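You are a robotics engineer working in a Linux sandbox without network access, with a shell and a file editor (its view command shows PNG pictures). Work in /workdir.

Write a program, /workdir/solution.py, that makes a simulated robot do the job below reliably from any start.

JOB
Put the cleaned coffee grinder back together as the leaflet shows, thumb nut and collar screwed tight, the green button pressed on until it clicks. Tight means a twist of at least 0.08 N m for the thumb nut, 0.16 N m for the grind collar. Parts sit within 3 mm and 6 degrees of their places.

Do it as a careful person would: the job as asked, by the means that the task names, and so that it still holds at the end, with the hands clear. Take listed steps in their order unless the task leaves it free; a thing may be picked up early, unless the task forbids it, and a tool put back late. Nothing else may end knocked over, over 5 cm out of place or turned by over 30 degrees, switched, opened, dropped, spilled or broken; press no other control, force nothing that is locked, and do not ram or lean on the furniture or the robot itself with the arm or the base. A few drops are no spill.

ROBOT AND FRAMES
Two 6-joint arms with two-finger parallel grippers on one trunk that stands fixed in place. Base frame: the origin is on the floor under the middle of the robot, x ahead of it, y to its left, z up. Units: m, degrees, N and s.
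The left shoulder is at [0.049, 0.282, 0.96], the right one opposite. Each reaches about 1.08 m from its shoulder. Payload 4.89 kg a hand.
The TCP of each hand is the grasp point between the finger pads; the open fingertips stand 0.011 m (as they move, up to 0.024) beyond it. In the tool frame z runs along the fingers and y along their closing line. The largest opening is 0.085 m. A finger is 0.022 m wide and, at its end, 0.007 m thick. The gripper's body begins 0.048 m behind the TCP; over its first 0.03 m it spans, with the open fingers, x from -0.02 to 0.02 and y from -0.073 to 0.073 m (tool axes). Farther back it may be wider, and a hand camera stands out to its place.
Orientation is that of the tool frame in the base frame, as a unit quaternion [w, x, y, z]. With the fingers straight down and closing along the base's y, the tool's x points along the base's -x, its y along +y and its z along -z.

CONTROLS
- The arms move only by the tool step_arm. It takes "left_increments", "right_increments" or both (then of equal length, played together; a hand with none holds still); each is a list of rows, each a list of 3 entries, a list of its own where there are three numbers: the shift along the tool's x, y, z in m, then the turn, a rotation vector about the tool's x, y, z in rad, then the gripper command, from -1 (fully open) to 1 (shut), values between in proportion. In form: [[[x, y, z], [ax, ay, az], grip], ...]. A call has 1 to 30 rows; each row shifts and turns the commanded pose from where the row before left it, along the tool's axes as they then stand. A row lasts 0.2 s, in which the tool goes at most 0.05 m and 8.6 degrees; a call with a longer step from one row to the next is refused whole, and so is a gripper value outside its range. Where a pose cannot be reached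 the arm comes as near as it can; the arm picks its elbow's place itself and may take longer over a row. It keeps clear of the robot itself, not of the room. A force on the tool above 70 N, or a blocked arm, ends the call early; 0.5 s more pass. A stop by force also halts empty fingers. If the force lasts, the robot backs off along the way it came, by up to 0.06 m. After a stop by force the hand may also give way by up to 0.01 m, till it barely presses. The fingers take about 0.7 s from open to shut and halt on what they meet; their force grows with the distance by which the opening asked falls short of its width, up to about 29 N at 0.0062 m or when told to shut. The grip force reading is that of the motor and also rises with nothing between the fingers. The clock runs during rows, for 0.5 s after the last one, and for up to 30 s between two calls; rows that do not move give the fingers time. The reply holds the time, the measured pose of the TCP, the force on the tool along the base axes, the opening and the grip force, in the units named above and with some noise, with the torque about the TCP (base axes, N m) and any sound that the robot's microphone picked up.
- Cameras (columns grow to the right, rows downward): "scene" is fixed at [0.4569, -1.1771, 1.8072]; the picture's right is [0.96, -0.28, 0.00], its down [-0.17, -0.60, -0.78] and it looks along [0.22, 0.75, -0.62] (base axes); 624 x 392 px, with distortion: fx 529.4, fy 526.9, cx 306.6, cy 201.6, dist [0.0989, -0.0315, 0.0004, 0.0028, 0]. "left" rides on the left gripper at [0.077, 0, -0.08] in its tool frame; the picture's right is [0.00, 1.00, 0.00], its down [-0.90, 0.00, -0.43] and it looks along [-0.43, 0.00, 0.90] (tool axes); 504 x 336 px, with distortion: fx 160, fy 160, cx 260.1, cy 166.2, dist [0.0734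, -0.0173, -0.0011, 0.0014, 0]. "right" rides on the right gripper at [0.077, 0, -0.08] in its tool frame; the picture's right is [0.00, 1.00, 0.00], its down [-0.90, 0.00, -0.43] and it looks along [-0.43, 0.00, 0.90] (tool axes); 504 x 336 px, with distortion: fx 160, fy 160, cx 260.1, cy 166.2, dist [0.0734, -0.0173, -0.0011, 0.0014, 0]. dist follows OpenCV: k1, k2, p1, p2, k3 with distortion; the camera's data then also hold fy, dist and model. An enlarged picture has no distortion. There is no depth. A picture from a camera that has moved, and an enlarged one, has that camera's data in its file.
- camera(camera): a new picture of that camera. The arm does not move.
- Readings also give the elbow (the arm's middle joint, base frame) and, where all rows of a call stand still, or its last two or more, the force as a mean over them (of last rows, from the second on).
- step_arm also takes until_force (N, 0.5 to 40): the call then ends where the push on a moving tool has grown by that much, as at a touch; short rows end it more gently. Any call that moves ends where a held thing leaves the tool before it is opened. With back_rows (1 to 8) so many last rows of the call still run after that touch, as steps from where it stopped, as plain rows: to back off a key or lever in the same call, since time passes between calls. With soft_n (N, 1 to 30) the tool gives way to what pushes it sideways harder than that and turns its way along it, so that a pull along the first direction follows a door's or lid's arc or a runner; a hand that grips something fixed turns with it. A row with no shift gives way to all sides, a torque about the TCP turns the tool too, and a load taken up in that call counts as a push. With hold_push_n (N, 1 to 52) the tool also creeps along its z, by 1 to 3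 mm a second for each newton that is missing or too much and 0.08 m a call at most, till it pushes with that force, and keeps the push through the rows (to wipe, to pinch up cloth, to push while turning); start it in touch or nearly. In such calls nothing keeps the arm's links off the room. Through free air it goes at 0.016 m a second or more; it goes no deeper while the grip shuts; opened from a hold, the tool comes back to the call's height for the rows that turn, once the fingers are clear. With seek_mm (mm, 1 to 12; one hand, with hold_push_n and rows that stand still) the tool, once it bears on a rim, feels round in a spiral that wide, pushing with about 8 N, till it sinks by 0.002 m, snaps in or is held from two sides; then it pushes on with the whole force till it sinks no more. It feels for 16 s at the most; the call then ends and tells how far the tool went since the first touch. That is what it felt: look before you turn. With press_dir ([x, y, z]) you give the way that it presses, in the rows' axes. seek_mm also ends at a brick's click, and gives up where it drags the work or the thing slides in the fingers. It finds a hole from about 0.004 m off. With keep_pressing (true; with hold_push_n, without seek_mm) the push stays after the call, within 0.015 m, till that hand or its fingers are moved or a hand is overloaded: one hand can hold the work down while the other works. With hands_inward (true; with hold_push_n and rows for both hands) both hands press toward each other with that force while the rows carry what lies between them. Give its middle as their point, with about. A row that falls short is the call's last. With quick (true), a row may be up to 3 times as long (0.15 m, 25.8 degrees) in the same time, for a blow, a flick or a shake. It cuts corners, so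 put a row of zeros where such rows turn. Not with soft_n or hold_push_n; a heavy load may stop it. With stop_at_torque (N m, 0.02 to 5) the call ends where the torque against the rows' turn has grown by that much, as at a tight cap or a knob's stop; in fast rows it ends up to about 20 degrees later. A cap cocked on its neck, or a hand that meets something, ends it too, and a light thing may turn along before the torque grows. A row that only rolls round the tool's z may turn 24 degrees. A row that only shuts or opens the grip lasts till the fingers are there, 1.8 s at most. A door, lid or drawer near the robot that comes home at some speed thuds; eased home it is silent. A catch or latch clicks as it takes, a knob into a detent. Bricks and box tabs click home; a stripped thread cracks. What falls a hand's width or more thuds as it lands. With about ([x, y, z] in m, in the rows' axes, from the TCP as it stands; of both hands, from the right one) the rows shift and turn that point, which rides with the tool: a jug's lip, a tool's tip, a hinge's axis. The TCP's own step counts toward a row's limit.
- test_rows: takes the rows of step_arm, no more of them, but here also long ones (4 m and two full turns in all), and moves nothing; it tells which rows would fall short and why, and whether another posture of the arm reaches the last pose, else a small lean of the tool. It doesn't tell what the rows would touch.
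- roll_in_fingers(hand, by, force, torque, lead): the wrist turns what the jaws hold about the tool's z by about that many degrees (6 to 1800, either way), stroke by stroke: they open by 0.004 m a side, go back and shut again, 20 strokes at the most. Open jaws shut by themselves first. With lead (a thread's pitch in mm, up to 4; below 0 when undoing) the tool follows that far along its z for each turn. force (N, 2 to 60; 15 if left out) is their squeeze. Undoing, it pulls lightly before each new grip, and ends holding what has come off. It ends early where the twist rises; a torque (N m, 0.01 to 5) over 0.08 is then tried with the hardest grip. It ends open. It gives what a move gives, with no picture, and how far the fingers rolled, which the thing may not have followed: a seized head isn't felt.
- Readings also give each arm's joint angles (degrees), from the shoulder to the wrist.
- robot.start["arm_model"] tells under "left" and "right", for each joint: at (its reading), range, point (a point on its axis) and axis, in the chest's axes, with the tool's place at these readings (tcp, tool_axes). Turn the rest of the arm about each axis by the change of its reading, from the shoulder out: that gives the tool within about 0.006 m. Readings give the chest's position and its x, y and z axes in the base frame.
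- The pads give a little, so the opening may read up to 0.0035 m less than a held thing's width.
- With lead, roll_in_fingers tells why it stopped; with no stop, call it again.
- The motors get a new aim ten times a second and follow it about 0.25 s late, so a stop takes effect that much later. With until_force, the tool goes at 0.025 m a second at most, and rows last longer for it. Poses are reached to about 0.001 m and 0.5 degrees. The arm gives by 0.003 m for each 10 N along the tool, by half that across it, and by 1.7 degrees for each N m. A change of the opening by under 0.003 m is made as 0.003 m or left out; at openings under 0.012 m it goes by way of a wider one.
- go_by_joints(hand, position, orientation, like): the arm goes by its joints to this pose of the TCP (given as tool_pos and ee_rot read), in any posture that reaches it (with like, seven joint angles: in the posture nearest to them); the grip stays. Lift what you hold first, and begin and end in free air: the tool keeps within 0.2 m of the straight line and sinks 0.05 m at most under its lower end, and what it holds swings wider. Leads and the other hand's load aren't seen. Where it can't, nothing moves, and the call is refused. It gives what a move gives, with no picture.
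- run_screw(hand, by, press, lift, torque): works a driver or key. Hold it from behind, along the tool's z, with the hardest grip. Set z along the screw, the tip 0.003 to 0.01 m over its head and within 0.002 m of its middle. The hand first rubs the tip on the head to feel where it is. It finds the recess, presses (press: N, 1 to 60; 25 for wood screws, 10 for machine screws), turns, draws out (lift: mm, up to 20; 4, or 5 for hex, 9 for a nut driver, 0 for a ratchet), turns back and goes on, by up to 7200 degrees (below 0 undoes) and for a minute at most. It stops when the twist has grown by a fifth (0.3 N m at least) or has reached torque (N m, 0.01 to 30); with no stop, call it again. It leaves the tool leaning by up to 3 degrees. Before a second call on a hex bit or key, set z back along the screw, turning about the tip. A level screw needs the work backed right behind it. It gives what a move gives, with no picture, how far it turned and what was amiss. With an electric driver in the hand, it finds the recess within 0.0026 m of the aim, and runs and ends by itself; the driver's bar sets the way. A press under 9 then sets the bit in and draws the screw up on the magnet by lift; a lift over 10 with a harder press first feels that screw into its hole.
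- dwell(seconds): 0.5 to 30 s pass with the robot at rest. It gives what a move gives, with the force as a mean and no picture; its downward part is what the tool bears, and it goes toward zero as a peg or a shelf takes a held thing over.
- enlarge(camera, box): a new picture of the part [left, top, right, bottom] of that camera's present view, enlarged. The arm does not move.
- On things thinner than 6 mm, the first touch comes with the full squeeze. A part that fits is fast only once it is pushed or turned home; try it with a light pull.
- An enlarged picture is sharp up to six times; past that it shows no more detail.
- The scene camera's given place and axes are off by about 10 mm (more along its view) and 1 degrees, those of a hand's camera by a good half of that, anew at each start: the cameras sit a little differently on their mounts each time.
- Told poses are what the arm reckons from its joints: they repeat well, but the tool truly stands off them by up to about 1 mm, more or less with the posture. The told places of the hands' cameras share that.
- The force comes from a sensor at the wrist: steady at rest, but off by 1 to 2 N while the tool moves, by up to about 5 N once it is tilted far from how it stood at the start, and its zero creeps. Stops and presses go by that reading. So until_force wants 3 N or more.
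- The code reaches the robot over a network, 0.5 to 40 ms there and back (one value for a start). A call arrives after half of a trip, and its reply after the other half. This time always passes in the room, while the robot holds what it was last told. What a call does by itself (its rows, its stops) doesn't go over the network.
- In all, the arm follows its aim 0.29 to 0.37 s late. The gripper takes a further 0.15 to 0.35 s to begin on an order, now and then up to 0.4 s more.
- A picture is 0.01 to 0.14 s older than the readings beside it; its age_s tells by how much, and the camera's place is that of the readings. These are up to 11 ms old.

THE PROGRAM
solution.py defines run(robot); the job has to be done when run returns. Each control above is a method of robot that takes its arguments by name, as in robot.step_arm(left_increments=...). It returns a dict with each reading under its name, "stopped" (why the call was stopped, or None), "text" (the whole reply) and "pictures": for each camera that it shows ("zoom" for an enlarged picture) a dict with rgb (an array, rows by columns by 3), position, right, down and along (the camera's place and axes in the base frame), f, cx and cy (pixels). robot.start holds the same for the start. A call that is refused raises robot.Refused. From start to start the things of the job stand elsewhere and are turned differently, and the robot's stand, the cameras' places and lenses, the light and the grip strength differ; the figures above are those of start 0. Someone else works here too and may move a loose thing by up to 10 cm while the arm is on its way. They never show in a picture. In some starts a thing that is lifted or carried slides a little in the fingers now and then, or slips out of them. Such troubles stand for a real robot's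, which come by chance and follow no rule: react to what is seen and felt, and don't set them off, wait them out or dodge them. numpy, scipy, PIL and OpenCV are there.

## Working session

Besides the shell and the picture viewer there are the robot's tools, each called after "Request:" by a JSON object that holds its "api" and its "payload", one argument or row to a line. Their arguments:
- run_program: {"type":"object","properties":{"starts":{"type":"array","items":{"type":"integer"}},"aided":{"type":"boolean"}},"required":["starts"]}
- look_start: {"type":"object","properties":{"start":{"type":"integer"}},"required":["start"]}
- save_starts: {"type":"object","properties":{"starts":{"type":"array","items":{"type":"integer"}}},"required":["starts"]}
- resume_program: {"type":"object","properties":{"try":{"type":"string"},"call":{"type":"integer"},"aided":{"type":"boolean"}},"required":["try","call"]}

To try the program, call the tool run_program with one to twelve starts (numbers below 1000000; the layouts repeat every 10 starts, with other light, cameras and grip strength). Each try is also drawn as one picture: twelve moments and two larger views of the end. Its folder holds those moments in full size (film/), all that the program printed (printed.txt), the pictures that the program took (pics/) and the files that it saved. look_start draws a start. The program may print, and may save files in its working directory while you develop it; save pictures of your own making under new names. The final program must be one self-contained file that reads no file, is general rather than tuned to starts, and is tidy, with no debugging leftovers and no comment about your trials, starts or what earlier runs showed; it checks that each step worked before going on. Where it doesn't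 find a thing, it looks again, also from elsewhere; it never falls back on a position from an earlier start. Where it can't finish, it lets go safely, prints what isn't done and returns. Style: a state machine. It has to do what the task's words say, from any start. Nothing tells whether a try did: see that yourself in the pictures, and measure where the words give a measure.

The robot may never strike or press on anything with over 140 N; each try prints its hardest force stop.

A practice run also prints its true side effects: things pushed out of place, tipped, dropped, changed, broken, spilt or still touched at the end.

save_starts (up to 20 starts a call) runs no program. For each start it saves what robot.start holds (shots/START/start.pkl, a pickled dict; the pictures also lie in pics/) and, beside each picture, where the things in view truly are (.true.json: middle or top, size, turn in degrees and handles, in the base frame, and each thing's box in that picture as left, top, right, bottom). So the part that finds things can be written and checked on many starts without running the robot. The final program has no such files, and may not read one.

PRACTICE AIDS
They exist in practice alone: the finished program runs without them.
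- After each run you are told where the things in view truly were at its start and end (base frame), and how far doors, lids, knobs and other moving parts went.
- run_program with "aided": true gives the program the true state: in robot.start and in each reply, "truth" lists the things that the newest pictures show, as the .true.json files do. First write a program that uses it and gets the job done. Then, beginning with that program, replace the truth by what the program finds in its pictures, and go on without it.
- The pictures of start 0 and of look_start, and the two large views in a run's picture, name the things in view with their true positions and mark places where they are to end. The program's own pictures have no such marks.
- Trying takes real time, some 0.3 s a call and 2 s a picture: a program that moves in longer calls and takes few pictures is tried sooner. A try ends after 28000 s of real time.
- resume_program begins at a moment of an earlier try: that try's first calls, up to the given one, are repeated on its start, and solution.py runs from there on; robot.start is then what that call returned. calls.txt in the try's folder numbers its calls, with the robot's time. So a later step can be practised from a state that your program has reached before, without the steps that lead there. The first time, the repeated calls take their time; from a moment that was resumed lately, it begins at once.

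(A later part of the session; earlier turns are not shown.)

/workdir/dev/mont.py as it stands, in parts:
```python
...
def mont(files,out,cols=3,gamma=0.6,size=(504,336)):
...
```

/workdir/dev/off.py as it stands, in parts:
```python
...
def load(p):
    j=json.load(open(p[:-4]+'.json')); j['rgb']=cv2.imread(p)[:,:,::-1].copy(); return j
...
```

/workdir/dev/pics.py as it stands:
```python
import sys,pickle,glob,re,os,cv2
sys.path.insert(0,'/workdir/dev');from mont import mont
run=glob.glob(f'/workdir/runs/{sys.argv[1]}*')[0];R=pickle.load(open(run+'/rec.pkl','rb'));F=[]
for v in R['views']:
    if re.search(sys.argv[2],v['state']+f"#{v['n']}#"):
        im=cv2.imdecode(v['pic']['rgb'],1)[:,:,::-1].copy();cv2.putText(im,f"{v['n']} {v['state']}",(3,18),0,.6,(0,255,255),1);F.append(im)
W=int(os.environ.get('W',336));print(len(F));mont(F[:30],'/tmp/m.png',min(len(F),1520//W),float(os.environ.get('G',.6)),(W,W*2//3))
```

View /workdir/keep/leaflet.png

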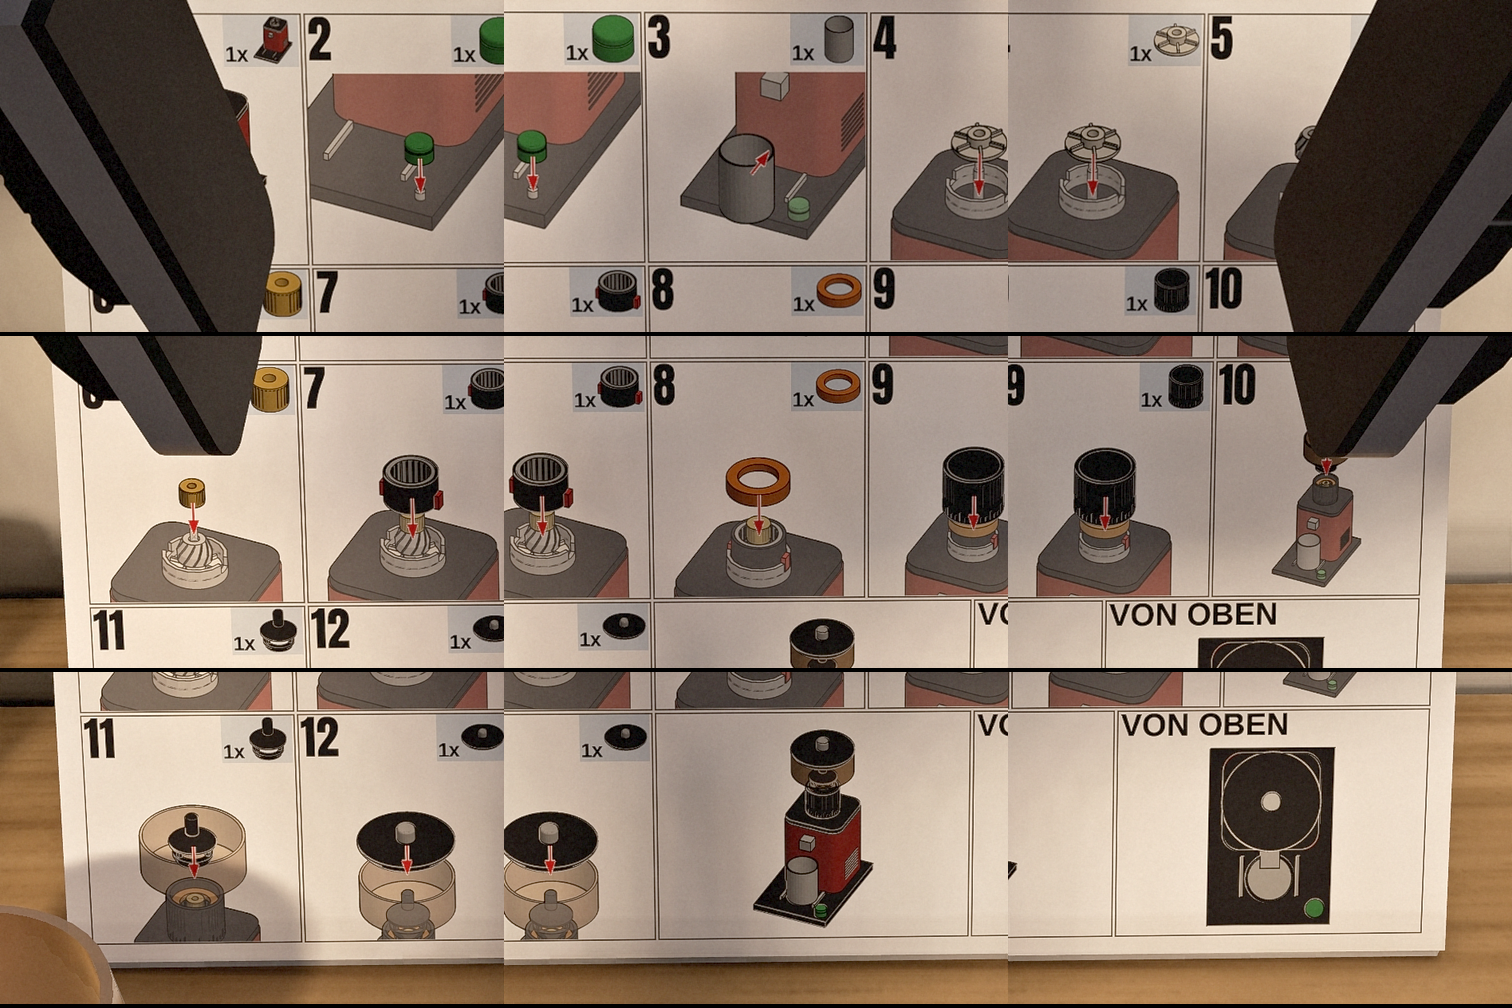

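View /workdir/start0/pics/000_scene.png

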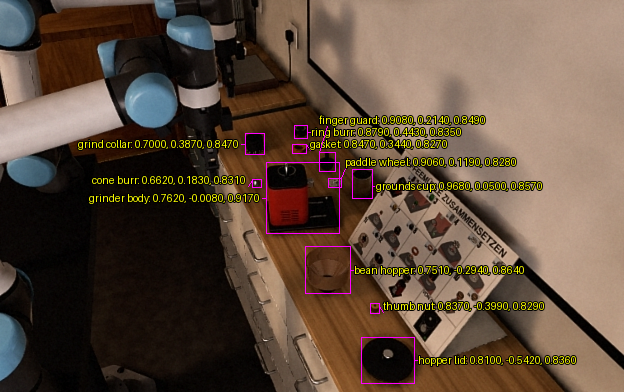

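```bash
cd /workdir && cat runs/012_start2/log.txt | cut -c1-220; echo ------; cat runs/012_start9/log.txt | cut -c1-220 | head -50; echo -----; head -c 14000 runs/012_start3/log.txt | cut -c1-200
```

```text
[0] survey calibrated True
calibrated True
grinder [ 0.86 -0.05  0.82] 175.17076669362945 0.6860321384425216
missing []
[18] make_room [18] plan ==== green button left [-112.5   10.     0. ] 0.1 None
[18] approach  seen [1.21 0.06 0.3 ] 0.82 0.0
[22] grasp  width 0.022 [-0.53 -0.54  0.26] [ 0.56 -0.13  0.29]
[26] carry [27] align  in hand [ 0.43 -0.17  0.31] [ 0.69 -0.25 57.3 ] 0.93
 in hand [ 0.48 -0.22  0.29] 0.9
 grinder [ 3.35 -0.42 -0.49] -0.08 0.88
[30] seat  over [-0.11  0.5  11.58]
   [34] stop: row 5 (left hand): touch
 down [-0.01  0.5   8.88] [-0.2  0.9  0. ]
   [35] stop: row 5 (left hand): it sank and bears again, or is held from two sides
   [35] >> the left tool went since the first touch: [-0.0021, 0.0005, -0.0063]
 sought [2.35 0.   2.38] [-1.64  1.75  4.87]
   [36] stop: row 3 (left hand): touch
 down [2.35 0.   2.38] [-0.3  0.5  1.6]
[36] press  press [2.27 0.01 2.38] [-0.65  0.71  4.49]
 press [2.17 0.   2.28] [-1.85  1.78  9.88]
 press [2.13 0.04 2.28] [-2.69  2.39 13.52]
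 press [ 2.13 -0.03  2.18] [-3.66  3.3  18.78]
 press [2.13 0.04 2.08] [-6.08  2.91 22.47]
 press [ 2.14 -0.06  0.58] [-6.59  3.01 23.37]
 press [ 1.82  0.12 -1.82] [-6.28  2.87 23.33]
 press [ 1.83  0.02 -1.82] [-6.95  3.57 27.54]
 press [ 1.83  0.02 -1.92] [-7.38  3.96 32.55]
Traceback (most recent call last):
  File "solution.py", line 1542, in run
    else: job.run()
          ~~~~~~~^^
  File "solution.py", line 1161, in run
    state = getattr(self, state.name.lower())()
  File "solution.py", line 1532, in g
    out = f()
  File "solution.py", line 1383, in press
    raise Trouble("it does not click")
<run_path>.Trouble: it does not click
------
[0] survey calibrated True
calibrated True
grinder [0.83 0.05 0.82] -31.283737202464856 0.8159268929503917
missing []
[18] make_room  slide right [-44.36  55.14   0.  ] -22.0 9.195334432455187
 grinder [ 0.3  -0.52 -0.65] 0.24 0.86
   [26] stop: row 26 (right hand): the held thing left the tool
 slid [14.31 -1.32 16.02] [ 9.48 -1.3  12.83]
 grinder [ 1.07 -3.94  0.53] 1.62 0.14
[30] plan ==== green button right [-105.   30.    0.] 1.85 None
[30] approach  seen [-0.22 -1.33 -0.22] 0.94 0.0
[33] grasp  width 0.022 [ 1.3   0.79 -0.04] [ 0.01 -0.06 -0.91]
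[37] carry [38] align  in hand [ 0.15  0.36 -0.68] [-0.74 -1.59 57.27] 0.86
 in hand [ 0.15  0.36 -0.68] 0.86
 grinder [ 5.16 -6.77  0.03] 3.0 0.16
[41] seat  over [-0.72 -0.51 11.4 ]
   [45] stop: row 8 (right hand): touch
 down [-0.48 -0.69 -0.8 ] [1.4 0.8 0.1]
[45] press  press [-0.7  -0.01 -0.78] [ 0.54 -0.52  2.88]
 press [-0.68 -0.03 -0.86] [0.06 0.2  5.93]
 press [-0.47  0.35 -0.87] [ 0.02 -2.41  8.83]
 press [-0.52  0.41 -0.95] [-1.07 -2.92 11.89]
 press [-0.52  0.82 -1.26] [-2.33 -4.31 15.09]
 press [-0.55  1.02 -1.35] [-3.9  -5.18 18.44]
 press [-0.49  1.1  -1.45] [-4.96 -5.56 21.8 ]
 press [-1.01  1.3  -2.64] [-5.18 -5.48 23.77]
   [54] stop: row 3 (right hand): the force on the tool passed its limit at 70 N (the readings are from after the stop)
   [54] >> stops so far: 1, the hardest at 70 N
 press [ 0.04  3.06 -2.77] [1.9 0.9 2.3]
Traceback (most recent call last):
  File "solution.py", line 1542, in run
    else: job.run()
          ~~~~~~~^^
  File "solution.py", line 1161, in run
    state = getattr(self, state.name.lower())()
  File "solution.py", line 1532, in g
    out = f()
  File "solution.py", line 1383, in press
    raise Trouble("it does not click")
<run_path>.Trouble: it does not click
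-----
[0] survey calibrated True
calibrated True
grinder [ 0.77 -0.11  0.82] 172.500823076312 0.8296019900497512
missing []
[18] make_room [18] plan ==== green button left [-112.5   10.     0. ] 0.08 None
[18] approach  seen [1.04 0.56 0.16] 0.97 0.0
[22] grasp  width 0.0216 [-0.01 -0.31  0.48] [0.23 0.41 0.62]
[26] carry [27] align  in hand [ 0.12 -0.06  0.24] [ 0.78  0.43 57.29] 0.98
 in hand [ 0.16 -0.08  0.13] 1.0
 grinder [-0.03  0.33 -0.76] -0.03 0.94
[30] seat  over [-0.24 -0.48 10.85]
   [34] stop: row 7 (left hand): touch
 down [-0.65 -0.43  2.35] [-0.3  0.1  0.5]
[34] press  press [-0.86 -0.24  2.26] [-0.37 -0.02  3.96]
 press [-0.7  -0.17  2.16] [ 0.46 -0.59  9.52]
 press [-1.12 -0.03  2.16] [-1.5   1.76 13.36]
 press [-1.19 -0.12  2.06] [-0.29  0.54 16.86]
   [39] >> heard: snap
 press [-0.96 -0.51  0.96] [-0.99  2.41 21.49]
[40] release [42] check  sits [-0.82 -0.22  1.14] 0.2 0.83
    truth xy [121.58  51.86] z [14. 29.] tilt 0 yaw 128 body [0.736, -0.103] -98.0
[43] plan ==== grounds cup left [-157.5   20.     0. ] 0.63 None
[43] approach  seen [-94.12  12.56  -0.52] 0.87 0.0
[47] plan ==== grounds cup left [165.  20.   0.] 0.64 None
[47] approach  seen [ 0.49 -0.25  0.84] 0.8 0.0
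[51] grasp  width 0.0553 [-0.01 -0.45  0.67] [-0.7  -0.33  0.78]
[55] carry [57] align  in hand [-0.34  0.02 -0.47] [-0.09 -0.36 57.3 ] 0.72
 in hand [-0.44 -0.37 -0.47] 0.68
 grinder [ 1.08 -0.57 -0.23] -0.13 0.95
[60] slide_in  low [29.83  0.47  2.14]
   [64] stop: row 24 (left hand): touch
 in [-1.78  0.94  0.84]
   [66] stop: row 5 (left hand): touch
 down [0.65 1.46 0.64]
[66] release [68] check  sits [-1.47 -0.04  2.08] 1.8 0.78
    truth xy [85.26  1.31] z [14. 84.] tilt 0 yaw -5 body [0.736, -0.103] -98.0
[69] plan ==== paddle wheel right [-135.   20.    0.] 0.69 None
[69] approach  seen [ 0.04 -0.56  0.35] 0.96 0.0
[74] grasp  width 0.0408 [-0.18  0.09  0.65] [0.33 0.06 0.29]
[78] carry [79] align  in hand [ 0.02 -0.02  0.05] [ 0.58  0.56 57.29] 0.94
 in hand [0.18 0.14 0.3 ] 0.95
 grinder [-0.71  0.05  0.62] -0.13 0.96
[82] seat  over [ 0.74  0.2  43.33]
 down [ 0.04  0.21 15.93] [-0.1  0.5  0.5]
[86] release [88] check  sits [0.23 0.04 1.57] 0.3 0.81
    truth xy [ 0.68 -0.48] z [150. 162.] tilt 0 yaw 39 body [0.736, -0.103] -98.0
[89] plan ==== cone burr right [-60.  10.  -0.] 0.08 None
[89] approach  seen [1.17 0.6  0.32] 0.92 0.0
[92] grasp  width 0.0268 [ 0.01 -0.28  0.18] [-0.35  0.99 -0.39]
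[96] carry [97] align  in hand [0.17 0.17 0.25] [ 0.11 -0.21 57.3 ] 0.98
 in hand [0.18 0.13 0.28] 0.98
 grinder [ 0.04 -0.23 -0.03] -0.01 0.86
[100] seat  over [-0.32  0.2  30.2 ]
 down [ 0.48 -0.5   5.4 ] [-0.1 -0.1 -0.3]
[104] release [106] check  sits [ 0.56 -0.69  0.63] 0.7 0.94
    truth xy [ 0.68 -0.48] z [162. 180.] tilt 0 yaw 33 body [0.736, -0.103] -98.0
[107] plan ==== thumb nut right [22.5  0.   0. ] 0.01 None
[107] approach  seen [0.46 0.06 0.27] 0.96 0.0
[110] grasp  width 0.0185 [1.02 0.15 0.17] [ 0.44 -0.77 -0.36]
[114] carry [115] align  in hand [ 0.18 -0.97  0.01] [-0.66 -0.18 57.3 ] 0.99
 in hand [-0.08 -1.06  0.16] 0.99
 grinder [0.01 0.18 0.59] 0.28 0.9
[118] seat  over [ 0.12 -0.63 13.43]
   [122] stop: row 6 (right hand): touch
 down [0.19 0.24 6.23] [ 0.9  0.1 -0.1]
[122] release [124] screw  stroke right 25 [172.49   0.     0.  ]
 grinder [ 0.08  0.2  -0.3 ] -0.19 0.89
 turned 180 [-0.7 -2.4  0.5] 0.03 0.0179 -0.5
 turned 360 [ 3.4 -1.9 -0.2] 0.02 0.0179 -0.5
 turned 541 [ 0.1  0.1 -0.2] 0.0 0.0179 -0.6
 turned 721 [ 0.9  0.5 -0.2] 0.0 0.0179 -0.7
 turned 901 [ 0.4 -0.2 -0.7] 0.02 0.0179 -0.7
 turned 1081 [ 3.8 -1.5 -0.1] 0.01 0.0179 -0.5
 turned 1261 [5.6 2.  0.5] 0.02 0.0179 -0.6
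 turned 1441 [ 0.6 -1.5 -0.3] 0.0 0.0179 -0.6
 turned 1621 [ 0.2 -0.2 -0.3] 0.01 0.0179 -0.5
 turned 1801 [ 0.7  0.3 -0.8] -0.01 0.0179 -0.5
 turned 1981 [ 3.4  0.4 -0.1] 0.02 0.0179 -0.3
   [175] stop: row 24 (right hand): the torque grew by the amount asked
 turned 2155 [ 0.1 -0.1 -0.1] -0.16 0.0179 -0.4
  twist 0.142 171.3 [ 0.27  0.95 -0.21]
  twist 0.132 169.8 [ 0.12  0.73 -0.36]
  twist 0.122 168.1 [ 0.35  0.47 -0.39]
  twist 0.292 167.0 [ 0.49  0.41 -0.26]
  twist 0.302 165.5 [ 0.03 -0.05 -0.35]
[200] check  sits [-0.26 -0.06  0.69] 0.3 0.97
    truth xy [ 0.68 -0.48] z [180. 194.] tilt 0 yaw 126 body [0.736, -0.103] -98.0
[201] plan ==== ring burr left [120.  20.   0.] 0.48 None
[201] approach  seen [0.95 0.55 0.09] 0.95 12.0
[205] plan ==== ring burr left [131.96  20.     0.  ] 0.5 None
[205] approach  seen [ 0.   -0.07 -0.11] 0.96 0.4
[208] grasp  width 0.0424 [ 0.52 -0.26  1.15] [ 0.03  0.12 -0.01]
[212] carry [213] align  in hand [-0.13  0.25 -0.24] [ 0.37 -0.19 57.3 ] 0.83
 in hand [ 0.07  0.12 -0.06] 0.82
 grinder [-0.36  0.21 -0.8 ] 0.03 0.69
[216] seat  over [ 0.46 -0.74 39.22]
   [220] stop: row 22 (left hand): touch
 down [ 0.56 -0.45  0.82] [ 1.3 -1.3  2.4]
[220] release [222] check  sits [ 0.56 -0.18  0.88] 0.2 0.8
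    truth xy [ 0.68 -0.48] z [158. 184.] tilt 0 yaw -180 body [0.736, -0.103] -98.0
[223] plan ==== gasket left [105.  20.   0.] 0.46 None
[223] approach  seen [ 0.93  0.97 -0.18] 0.95 0.0
[226] grasp  width 0.048 [ 0.54 -0.3   1.22] [-0.55 -0.2  -0.1 ]
[230] carry [231] align  in hand [-0.72  0.23 -5.88] [ 0.18 -0.23 57.3 ] 0.82
 in hand [-0.69  0.17 -5.77] 0.8
 grinder [ 0.1   0.03 -1.14] -0.26 0.64
[234] seat  over [-0.78  0.29 17.81]
 down [-0.52  1.07  4.01] [0.2 0.  5.1]
   [239] stop: row 5 (left hand): it sank and bears again, or is held from two sides
   [239] >> the left tool went since the first touch: [-0.0005, -0.0007, -0.0051]
 sought [-0.06  1.46 -1.1 ] [ 1.01 -0.58  6.76]
 down [0.04 1.82 1.8 ] [0.5 0.  1.1]
[240] release [242] check  sits [0.16 0.06 2.13] 0.1 0.93
    truth xy [ 0.68 -0.48] z [179. 190.] tilt 0 yaw 11 body [0.736, -0.103] -98.0
[243] plan ==== grind collar right [0. 0. 0.] 0.02 None
[243] approach  seen [ 0.98  1.04 -0.18] 0.96 0.0
[247] grasp  width 0.0595 [ 0.41 -0.17  0.26] [-0.11 -0.31  0.55]
[251] carry [252] align  in hand [ 0.1  -0.32 -0.04] [ 0.2  -0.06 57.3 ] 0.72
 in hand [ 0.22 -0.36 -0.09] 0.73
 grinder [ 0.5  -0.49  1.52] 0.24 0.8
[255] seat  over [ 0.31 -0.17 47.06]
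   [258] stop: row 23 (right hand): touch
 down [ 0.03 -0.31  4.46] [0.3 0.3 0.1]
[258] release [260] screw  stroke right 25 [172.3   0.    0. ]
 grinder [-0.56  0.88 -0.8 ] 0.01 0.89
 turned 180 [ 2.2 -4.6  1. ] 0.03 0.0601 -0.8
 turned 360 [  2.9 -10.5   0.2] 0.03 0.0601 -0.8
 turned 539 [ 3.4 -8.2  2.3] 0.05 0.0601 -1.2
 turned 719 [ -0.1 -10.1   2.7] 0.04 0.0595 -1.0
   [283] stop: row 20 (right hand): the torque grew by the amount asked
 turned 853 [-3.7  0.   0.5] -0.24 0.0592 -1.3
  twist 0.206 171.2 [3.99 6.04 2.04]
  twist 0.225 169.6 [4.04 5.91 1.99]
  twist 0.255 168.1 [3.76 5.69 1.68]
  twist 0.251 166.6 [1.04 3.14 2.05]
  twist 0.281 165.2 [0.92 3.75 1.68]
  twist 0.261 163.7 [1.06 3.85 1.92]
  twist 0.26 162.2 [1.13 3.17 2.27]
  twist 0.281 160.7 [0.79 3.37 1.99]
  twist 1.071 160.5 [0.89 2.99 2.1 ]
[313] check  sits [ 2.15 -2.    0.91] 0.6 0.76
    truth xy [-0.61 -0.05] z [150. 200.] tilt 0 yaw 24 body [0.734, -0.099] -100.0
[314] plan ==== bean hopper right [37.5  0.   0. ] 0.01 None
[314] approach  seen [ 0.51 -0.02 -0.38] 0.93 0.0
[317] grasp  width 0.0036 [0.33 0.33 0.58] [0.63 0.34 0.13]
[321] carry [322] align  in hand [-0.31  0.2   0.05] [ 0.1  -0.07 57.3 ] 0.8
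 in hand [-0.12  0.11 -0.04] 0.8
 grinder [0.53 2.01 0.51] -1.6 0.61
[325] seat  over [ 0.17  0.34 12.91]
   [327] stop: row 9 (right hand): touch
 down [1.06 0.37 0.44] [0.6 0.6 0.1]
[327] release [329] check  sits [1.33 0.47 0.37] 0.1 0.91
    truth xy [-0.61 -0.05] z [190. 275.] tilt 0 yaw 13 body [0.734, -0.099] -100.0
[330] plan ==== finger guard left [135.  20.   0.] 2.93 None
[330] approach  seen [ 1.58  0.16 -0.14] 0.65 0.0
[334] grasp  width 0.014 [ 0.2  -0.56  1.15] [-0.07  0.32  0.73]
[338] carry [339] align  in hand [ 0.11 -0.25  0.14] [-0.03  0.48 57.3 ] 0.62
 in hand [ 0.2 -0.   0.5] 0.56
 grinder [-9.83 -3.2  -0.13] 1.23 0.35
[342] seat  over [ 0.01 -0.31 83.39]
   [346] stop: row 21 (left hand): touch
 down [ 1.18 -0.02  8.79] [ 0.4 -0.5  0.7]
   [347] >> the left tool went since the first touch: [-0.0009, -0.0019, -0.0004]
 sought [0.59 2.19 2.47] [-0.28 -0.76  6.01]
   [348] stop: row 2 (left hand): touch
 down [0.13 1.73 2.53] [-0.1  0.1  2.8]
   [349] >> the left tool went since the first touch: [-0.0035, 0.0001, -0.0005]
 sought [2.97 1.98 2.09] [ 0.16 -0.11  5.81]
   [350] stop: row 2 (left hand): touch
 down [3.34 1.87 2.07] [ 1.9 -0.1  2.4]
   [351] >> the left tool went since the first touch: [-0.0003, 0.0006, -0.0002]
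 sought [3.82 1.2  1.84] [ 1.06 -0.25  5.95]
[352] align  in hand [-0.2   0.02  0.86] [ 0.1  0.2 57.3] 0.57
 in hand [-0.03  0.12  1.05] 0.58
 grinder [ 4. -6.  0.] 0.0 0.0
[355] seat  over [ 0.15  0.1  82.34]
   [359] stop: row 21 (left hand): touch
 down [-0.61  1.09  9.27] [ 0.  -0.3  1.4]
   [360] stop: row 5 (left hand): it sank and bears again, or is held from two sides
   [360] >> the left tool went since the first touch: [-0.0015, 0.0002, -0.0062]
 sought [1.73 0.95 2.92] [ 0.09 -0.32  5.15]
   [361] stop: row 2 (left hand): touch
 down [1.86 1.01 2.93] [ 0.3 -0.4  1.9]
   [362] >> the left tool went since the first touch: [0.0011, 0.0007, -0.0003]
 sought [1.53 0.22 2.61] [ 1.27 -0.36  6.31]
   [363] stop: row 2 (left hand): touch
 down [2.33 0.01 2.61] [ 0.2 -0.5  1.6]
   [364] >> the left tool went since the first touch: [-0.0019, -0.0018, -0.0005]
 sought [3.17 2.34 2.02] [ 0.46 -0.26  6.25]
[365] align  in hand [ 0.71 -0.43  1.02] [-0.76  0.23 57.29] 0.56
 in hand [ 0.01 -0.15  0.77] 0.42
 grinder [ 3.5 -6.   0. ] 0.0 0.0
[368] seat  over [ 0.26  0.57 83.02]
   [372] stop: row 21 (left hand): touch
 down [0.84 1.   9.43] [ 0.  -0.4  1.6]
   [373] stop: row 5 (left hand): it sank and bears again, or is held from two sides
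   [373] >> the left tool went since the first touch: [-0.0019, -0.0009, -0.0062]
 sought [2.79 1.89 2.81] [ 0.18 -0.39  5.02]
   [374] stop: row 2 (left hand): touch
 down [3.1  1.84 2.81] [-0.3 -0.5  2.1]
   [375] stop: row 5 (left hand): it sank and bears again, or is held from two sides
   [375] >> the left tool went since the first touch: [0.0025, 0.0028, 0.0001]
 sought [ 1.03 -1.01  3.01] [0.07 0.16 6.45]
   [376] stop: row 2 (left hand): touch
 down [ 1.13 -1.01  3.01] [ 0.  -1.   1.7]
   [377] >> the left tool went since the first touch: [-0.0043, -0.0024, -0.0001]
 sought [3.85 1.29 2.62] [-0.23 -0.49  6.2 ]
[378] align  in hand [ 0.39 -0.45 -0.  ] [-0.43  0.48 57.3 ] 0.54
 in hand [ 0.24 -0.22  0.52] 0.41
 grinder [-1.  -3.5  0. ] 0.0 0.0
[381] seat  over [-0.13  0.42 83.44]
   [385] stop: row 21 (left hand): touch
 down [0.08 0.27 9.94] [-0.2 -0.4  1.8]
   [386] stop: row 5 (left hand): it sank and bears again, or is held from two sides
   [386] >> the left tool went since the first touch: [-0.0012, -0.0009, -0.0065]
 sought [1.43 0.61 3.31] [-0.03 -0.36  4.91]
   [387] stop: row 2 (left hand): touch
 down [1.28 0.57 3.31] [ 0.3 -0.3  2. ]
   [388] >> the left tool went since the first touch: [0.0003, 0.0008, -0.0002]
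 sought [1.14 0.45 2.95] [-0.21  0.05  6.16]
   [389] stop: row 2 (left hand): touch
 down [0.81 0.69 2.95] [ 0.2 -0.7  1.3]
   [390] >> the left tool went since the first touch: [-0.0029, -0.001, 0.0]
 sought [2.91 1.74 3.18] [-0.01 -0.26  5.88]
[391] align  in hand [0.07 0.23 0.14] [ 0.39 -0.75 57.29] 0.61
 in hand [ 0.11 -0.16 -0.61] 0.53
 grinder [-1.5 -5.5  0. ] 0.0 0.0
[394] seat  over [-0.19 -0.39 82.91]
   [398] stop: row 22 (left hand): touch
 down [-0.68  0.68  8.72] [-0.2 -0.4  1.2]
   [399] stop: row 5 (left hand): it sank and bears again, or is held from two sides
   [399] >> the left tool went since the first touch: [-0.0016, -0.0002, -0.0062]
 sought [1.09 1.26 2.43] [-0.59 -0.13  4.94]
   [400] stop: row 2 (left hand): touch
 down [1.29 1.29 2.43] [ 0.2 -0.4  2. ]
   [401] >> the left tool went since the first touch: [-0.0021, 0.0018, -0.0001]
 sought [ 3.38 -0.43  2.21] [-0.29 -0.25  5.94]
   [402] stop: row 2 (left hand): touch
 down [ 3.44 -0.55  2.41] [ 0.  -1.1  2.1]
   [403] >> the left tool went since the first touch: [-0.0011, -0.0023, -0.0001]
 sought [2.71 0.72 2.16] [-0.07 -0.67  5.92]
[404] align  in hand [ 0.27 -0.41  0.59] [-0.08  0.47 57.3 ] 0.55
 in hand [ 0.5  -0.21  1.2 ] 0.57
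 grinder [ 1.5 -6.   0. ] 0.0 0.0
[407] seat  over [-0.58  0.37 82.94]
   [411] stop: row 21 (left hand): touch
 down [-0.87  0.21 10.15] [ 0.5 -0.6  1.2]
   [412] stop: row 5 (left hand): it sank and bears again, or is held from two sides
   [412] >> the left tool went since the first touch: [-0.0011, 0.0001, -0.0064]
 sought [1.34 0.5  3.51] [ 0.22 -0.58  4.88]
   [413] stop: row 2 (left hand): touch
 down [1.43 0.56 3.52] [ 0.3 -0.2  1.6]
   [414] >> the left tool went since the first touch: [-0.0024, -0.0007, -0.0001]
 sought [2.71 1.99 3.32] [ 0.17 -0.08  6.12]
   [415] stop: row 2 (left hand): touch
 down [2.7  1.9  3.29] [ 0.2 -0.4  2.4]
   [416] >> the left tool went since the first touch: [0.001, -0.0001, 0.0]
 sought [0.9  1.56 3.52] [-0.22  0.03  6.04]
[417] align  in hand [-0.92  0.06 -0.85] [ 0.88  0.02 57.29] 0.54
 in hand [-0.35  0.06 -1.08] 0.42
 grinder [-10.03  -3.33  -0.13] 0.12 0.57
[420] seat  over [-0.06  0.02 82.66]
   [422] stop: row 21 (left hand): touch
 down [-1.02 -0.45  9.99] [1.5 0.7 2.1]
   [423] >> the left tool went since the first touch: [0.0052, 0.0049, -0.0008]
 sought [-4.21 -6.08  9.55] [1.77 0.58 6.67]
   [424] stop: row 3 (left hand): touch
 down [-5.16 -5.83  9.35] [-0.8 -0.8  2.2]
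   [425] stop: row 5 (left hand): it sank and bears again, or is held from two sides
   [425] >> the left tool went since the first touch: [0.0016, -0.0009, -0.007]
 sought [-7.3  -5.89  2.48] [-0.8  -1.41  5.39]
   [426] stop: row 2 (left hand): touch
 down [-7.03 -6.06  2.48] [ 0.2 -0.8  1.9]
   [427] >> the left tool went since the first touch: [-0.0018, -0.003, -0.0001]
 sought [-6.94 -2.82  2.63] [-
```

```bash
cd /workdir && ls keep/003 | head -80; ls runs/012_start3 | head; cat dev/mont.py; W=500 python3 dev/pics.py 012_start3 'guard#3(33|34|4[0-9])#|hopper#3(2[0-9]|30|1[0-9])#'
```

```text
000_left.json
000_left.png
000_right.json
000_right.png
000_scene.json
000_scene.png
004_zoom.json
004_zoom.png
007_zoom.json
007_zoom.png
009_zoom.json
009_zoom.png
014_zoom.json
014_zoom.png
016_zoom.json
016_zoom.png
019_zoom.json
019_zoom.png
023_zoom.json
023_zoom.png
026_zoom.json
026_zoom.png
028_zoom.json
028_zoom.png
033_zoom.json
033_zoom.png
035_zoom.json
035_zoom.png
038_zoom.json
038_zoom.png
043_zoom.json
043_zoom.png
045_zoom.json
045_zoom.png
047_zoom.json
047_zoom.png
052_zoom.json
052_zoom.png
054_zoom.json
054_zoom.png
056_zoom.json
056_zoom.png
061_zoom.json
061_zoom.png
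063_zoom.json
063_zoom.png
065_zoom.json
065_zoom.png
070_zoom.json
070_zoom.png
072_zoom.json
072_zoom.png
074_zoom.json
074_zoom.png
082_zoom.json
082_zoom.png
084_zoom.json
084_zoom.png
086_zoom.json
086_zoom.png
091_zoom.json
091_zoom.png
093_zoom.json
093_zoom.png
096_zoom.json
096_zoom.png
100_zoom.json
100_zoom.png
103_zoom.json
103_zoom.png
105_zoom.json
105_zoom.png
109_right.json
109_right.png
111_zoom.json
111_zoom.png
113_zoom.json
113_zoom.png
115_zoom.json
115_zoom.png
calls.txt
film
film.png
log.txt
pics
printed.txt
rec.pkl
solution.py
import sys,cv2,numpy as np,os
def mont(files,out,cols=3,gamma=0.6,size=(504,336)):
    ims=[]
    for p in files:
        im=cv2.imread(p) if isinstance(p,str) else p
        s=min(size[0]/im.shape[1],size[1]/im.shape[0])
        im=cv2.resize(im,None,fx=s,fy=s,interpolation=cv2.INTER_AREA if s<1 else cv2.INTER_CUBIC)[:size[1],:size[0]]
        im=(255*(im/255.)**gamma).astype(np.uint8)
        c=np.zeros((size[1],size[0],3),np.uint8);c[:im.shape[0],:im.shape[1]]=im
        if isinstance(p,str): cv2.putText(c,os.path.basename(p)[:-4],(3,12),0,.4,(0,255,255),1)
        ims.append(c)
    while len(ims)%cols: ims.append(ims[0]*0)
    cv2.imwrite(out,np.vstack([np.hstack(ims[i:i+cols]) for i in range(0,len(ims),cols)]))
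if __name__=='__main__':
    w=int(os.environ.get('W',504))
    mont(sys.argv[3:],sys.argv[1],int(sys.argv[2]),float(os.environ.get('G',.6)),(w,int(os.environ.get('H',w*2//3))))
9
```

View /tmp/m.png

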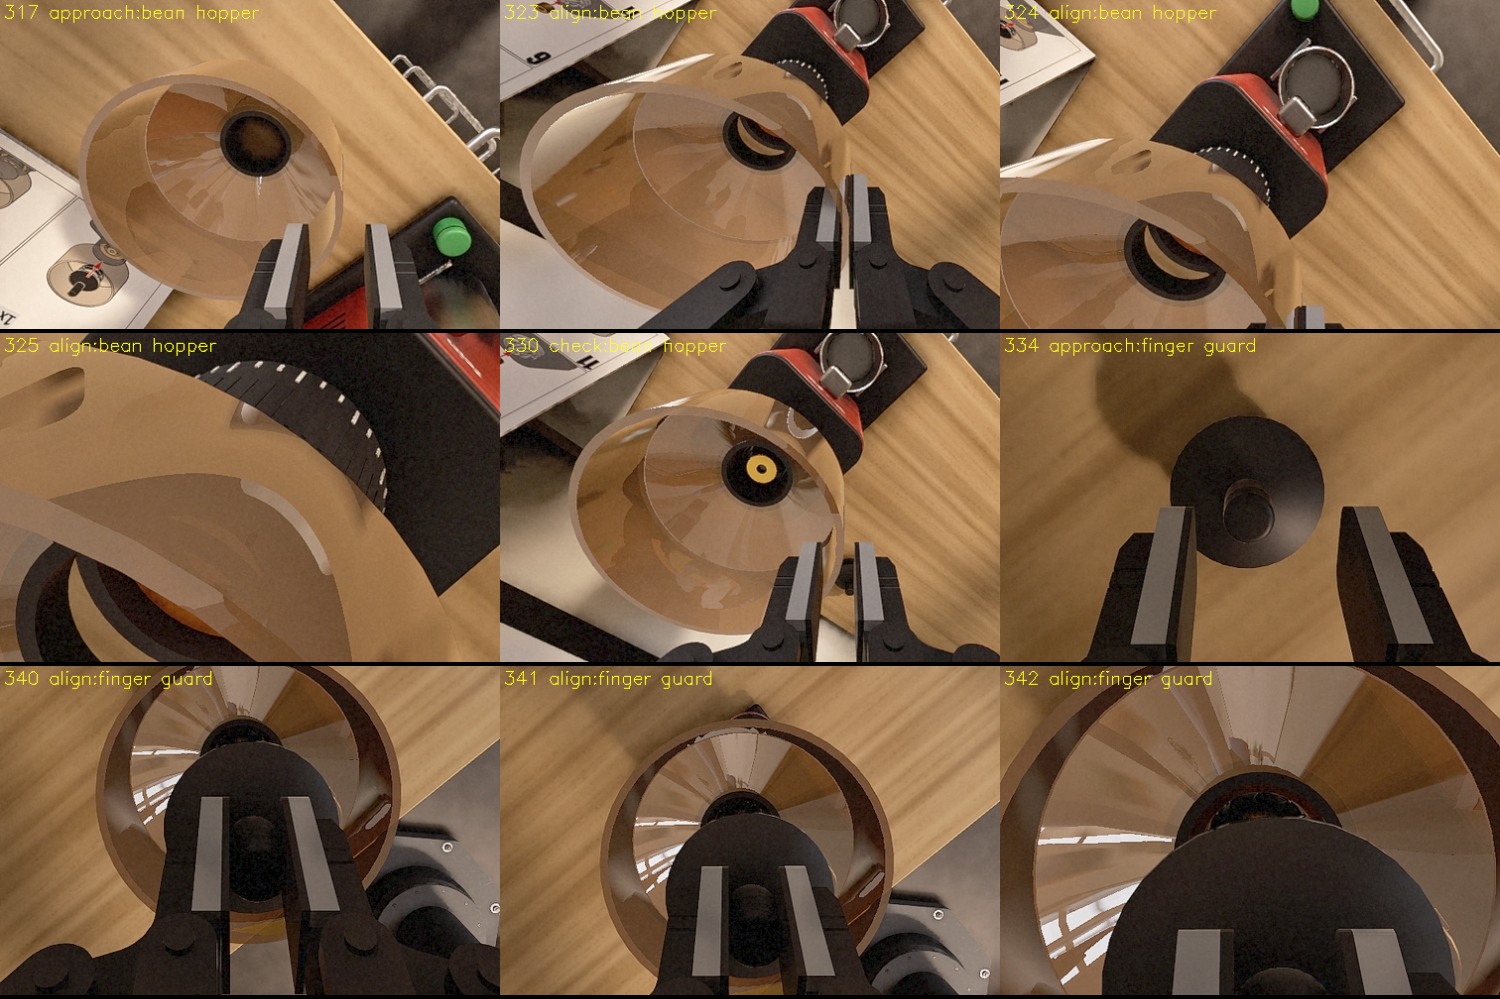

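```bash
cd /workdir && W=216 G=.5 python3 dev/mont.py /tmp/m.png 7 keep/003/*_zoom.png; tail -5 runs/012_start3/log.txt; cat runs/012_start3/printed.txt | tail; ls runs/012_start3/film
```

```text
 down [-5.64 -4.1   2.74] [1.9 0.4 3. ]
   [438] stop: row 5 (left hand): it sank and bears again, or is held from two sides
   [438] >> the left tool went since the first touch: [0.0041, 0.0018, 0.0]
 sought [-7.79 -5.97  2.77] [1.93 0.25 6.64]
[439] give_up GIVE UP
last give_up:finger guard calls 439 time 1090.9 cpu 33
00_0s.png
01_48s.png
02_88s.png
03_115s.png
04_172s.png
05_242s.png
06_344s.png
07_479s.png
08_667s.png
09_811s.png
10_969s.png
11_1091s.png
```

View /tmp/m.png

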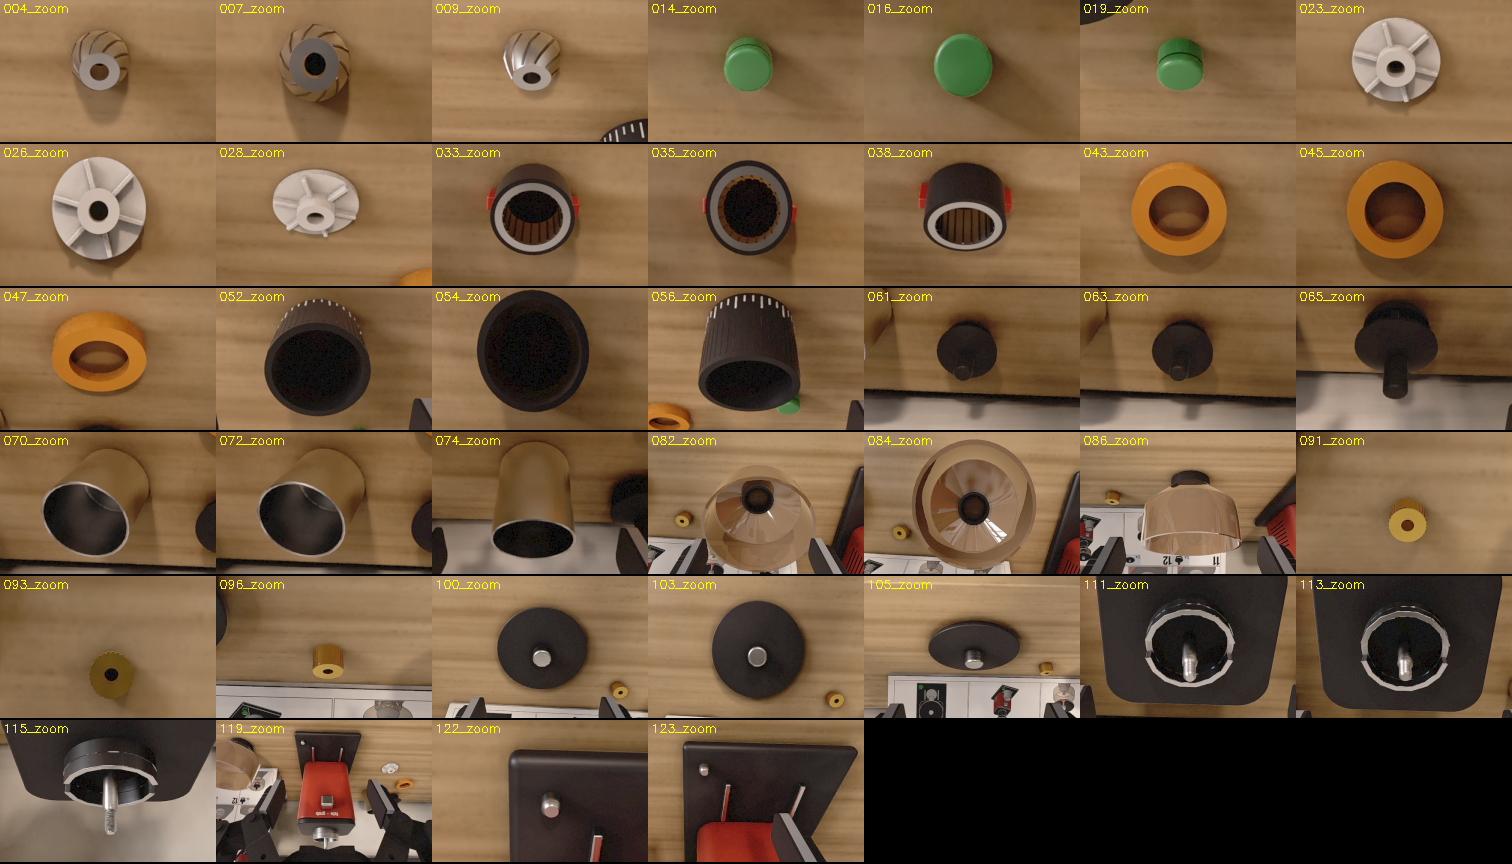

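```bash
cd /workdir && python3 - <<'E'
import cv2,numpy as np,sys
sys.path.insert(0,'dev')
from mont import mont
L=cv2.imread('keep/leaflet.png')
a=cv2.imread('keep/003/065_zoom.png')[::-1,::-1]; a=(255*(a/255.)**.45).astype(np.uint8)
b=cv2.imread('keep/003/086_zoom.png')[::-1,::-1];b=(255*(b/255.)**.5).astype(np.uint8)
c=cv2.imread('keep/003/084_zoom.png')[80:250,150:350];c=(255*(c/255.)**.45).astype(np.uint8)
mont([a[30:330,100:400],L[600:660,250:305],L[800:900,130:260],b,c,L[725:830,770:880]],'/tmp/m.png',3,1,(500,420))
E
python3 - <<'E'
import pickle
R=pickle.load(open('/workdir/runs/012_start3/rec.pkl','rb'))
for e in R['log']:
    for t in e['reply'].get('truth') or []:
        if t['name']=='finger guard' and e['n']>340 and e['n']<360: print(e['n'],t)
print(R['log'][345]['reply'].keys())
E
```

```text
341 {'name': 'finger guard', 'centre': [0.775, -0.106, 1.136], 'size': [0.05, 0.05, 0.055], 'yaw': 25.0, 'tilt': 0, 'foot_top_z': [1.109, 1.164]}
342 {'name': 'finger guard', 'centre': [0.775, -0.106, 1.136], 'size': [0.05, 0.05, 0.055], 'yaw': 25.0, 'tilt': 0, 'foot_top_z': [1.109, 1.164]}
343 {'name': 'finger guard', 'centre': [0.776, -0.106, 1.127], 'size': [0.05, 0.05, 0.055], 'yaw': 24.0, 'tilt': 1, 'foot_top_z': [1.099, 1.155]}
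344 {'name': 'finger guard', 'centre': [0.776, -0.105, 1.126], 'size': [0.05, 0.05, 0.055], 'yaw': 25.0, 'tilt': 0, 'foot_top_z': [1.098, 1.154]}
345 {'name': 'finger guard', 'centre': [0.776, -0.105, 1.127], 'size': [0.05, 0.05, 0.055], 'yaw': 25.0, 'tilt': 0, 'foot_top_z': [1.099, 1.155]}
346 {'name': 'finger guard', 'centre': [0.775, -0.105, 1.053], 'size': [0.05, 0.05, 0.055], 'yaw': 25.0, 'tilt': 0, 'foot_top_z': [1.025, 1.08]}
347 {'name': 'finger guard', 'centre': [0.774, -0.107, 1.047], 'size': [0.05, 0.05, 0.055], 'yaw': 33.0, 'tilt': 1, 'foot_top_z': [1.019, 1.075]}
348 {'name': 'finger guard', 'centre': [0.775, -0.107, 1.047], 'size': [0.05, 0.05, 0.055], 'yaw': 32.0, 'tilt': 1, 'foot_top_z': [1.019, 1.075]}
349 {'name': 'finger guard', 'centre': [0.772, -0.107, 1.047], 'size': [0.05, 0.05, 0.055], 'yaw': 39.0, 'tilt': 1, 'foot_top_z': [1.018, 1.075]}
350 {'name': 'finger guard', 'centre': [0.772, -0.107, 1.047], 'size': [0.05, 0.05, 0.055], 'yaw': 42.0, 'tilt': 1, 'foot_top_z': [1.019, 1.075]}
351 {'name': 'finger guard', 'centre': [0.771, -0.106, 1.046], 'size': [0.05, 0.05, 0.055], 'yaw': 44.0, 'tilt': 1, 'foot_top_z': [1.018, 1.075]}
352 {'name': 'finger guard', 'centre': [0.775, -0.107, 1.134], 'size': [0.05, 0.05, 0.055], 'yaw': 35.0, 'tilt': 1, 'foot_top_z': [1.106, 1.161]}
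353 {'name': 'finger guard', 'centre': [0.775, -0.107, 1.134], 'size': [0.05, 0.05, 0.055], 'yaw': 35.0, 'tilt': 1, 'foot_top_z': [1.106, 1.161]}
354 {'name': 'finger guard', 'centre': [0.775, -0.107, 1.133], 'size': [0.05, 0.05, 0.055], 'yaw': 35.0, 'tilt': 1, 'foot_top_z': [1.106, 1.161]}
355 {'name': 'finger guard', 'centre': [0.775, -0.107, 1.133], 'size': [0.05, 0.05, 0.055], 'yaw': 35.0, 'tilt': 1, 'foot_top_z': [1.106, 1.161]}
356 {'name': 'finger guard', 'centre': [0.776, -0.106, 1.126], 'size': [0.05, 0.05, 0.055], 'yaw': 36.0, 'tilt': 0, 'foot_top_z': [1.098, 1.154]}
357 {'name': 'finger guard', 'centre': [0.776, -0.105, 1.127], 'size': [0.05, 0.05, 0.055], 'yaw': 36.0, 'tilt': 0, 'foot_top_z': [1.1, 1.155]}
358 {'name': 'finger guard', 'centre': [0.776, -0.106, 1.126], 'size': [0.05, 0.05, 0.055], 'yaw': 37.0, 'tilt': 0, 'foot_top_z': [1.098, 1.154]}
359 {'name': 'finger guard', 'centre': [0.776, -0.107, 1.053], 'size': [0.05, 0.05, 0.055], 'yaw': 37.0, 'tilt': 1, 'foot_top_z': [1.025, 1.081]}
dict_keys(['stopped', 'text', 'time_s', 'left_tool_pos', 'left_ee_rot', 'left_wrist_force', 'left_wrist_torque', 'left_grip_width', 'left_grasp_force', 'left_joint angles', 'left_elbow', 'right_tool_pos', 'right_ee_rot', 'right_wrist_force', 'right_wrist_torque', 'right_grip_width', 'right_grasp_force', 'right_joint angles', 'right_elbow', "left joints allow a turn about the tool's z of", 'chest position', 'chest axes', 'stopped in row 21 (left hand)', 'truth'])
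```

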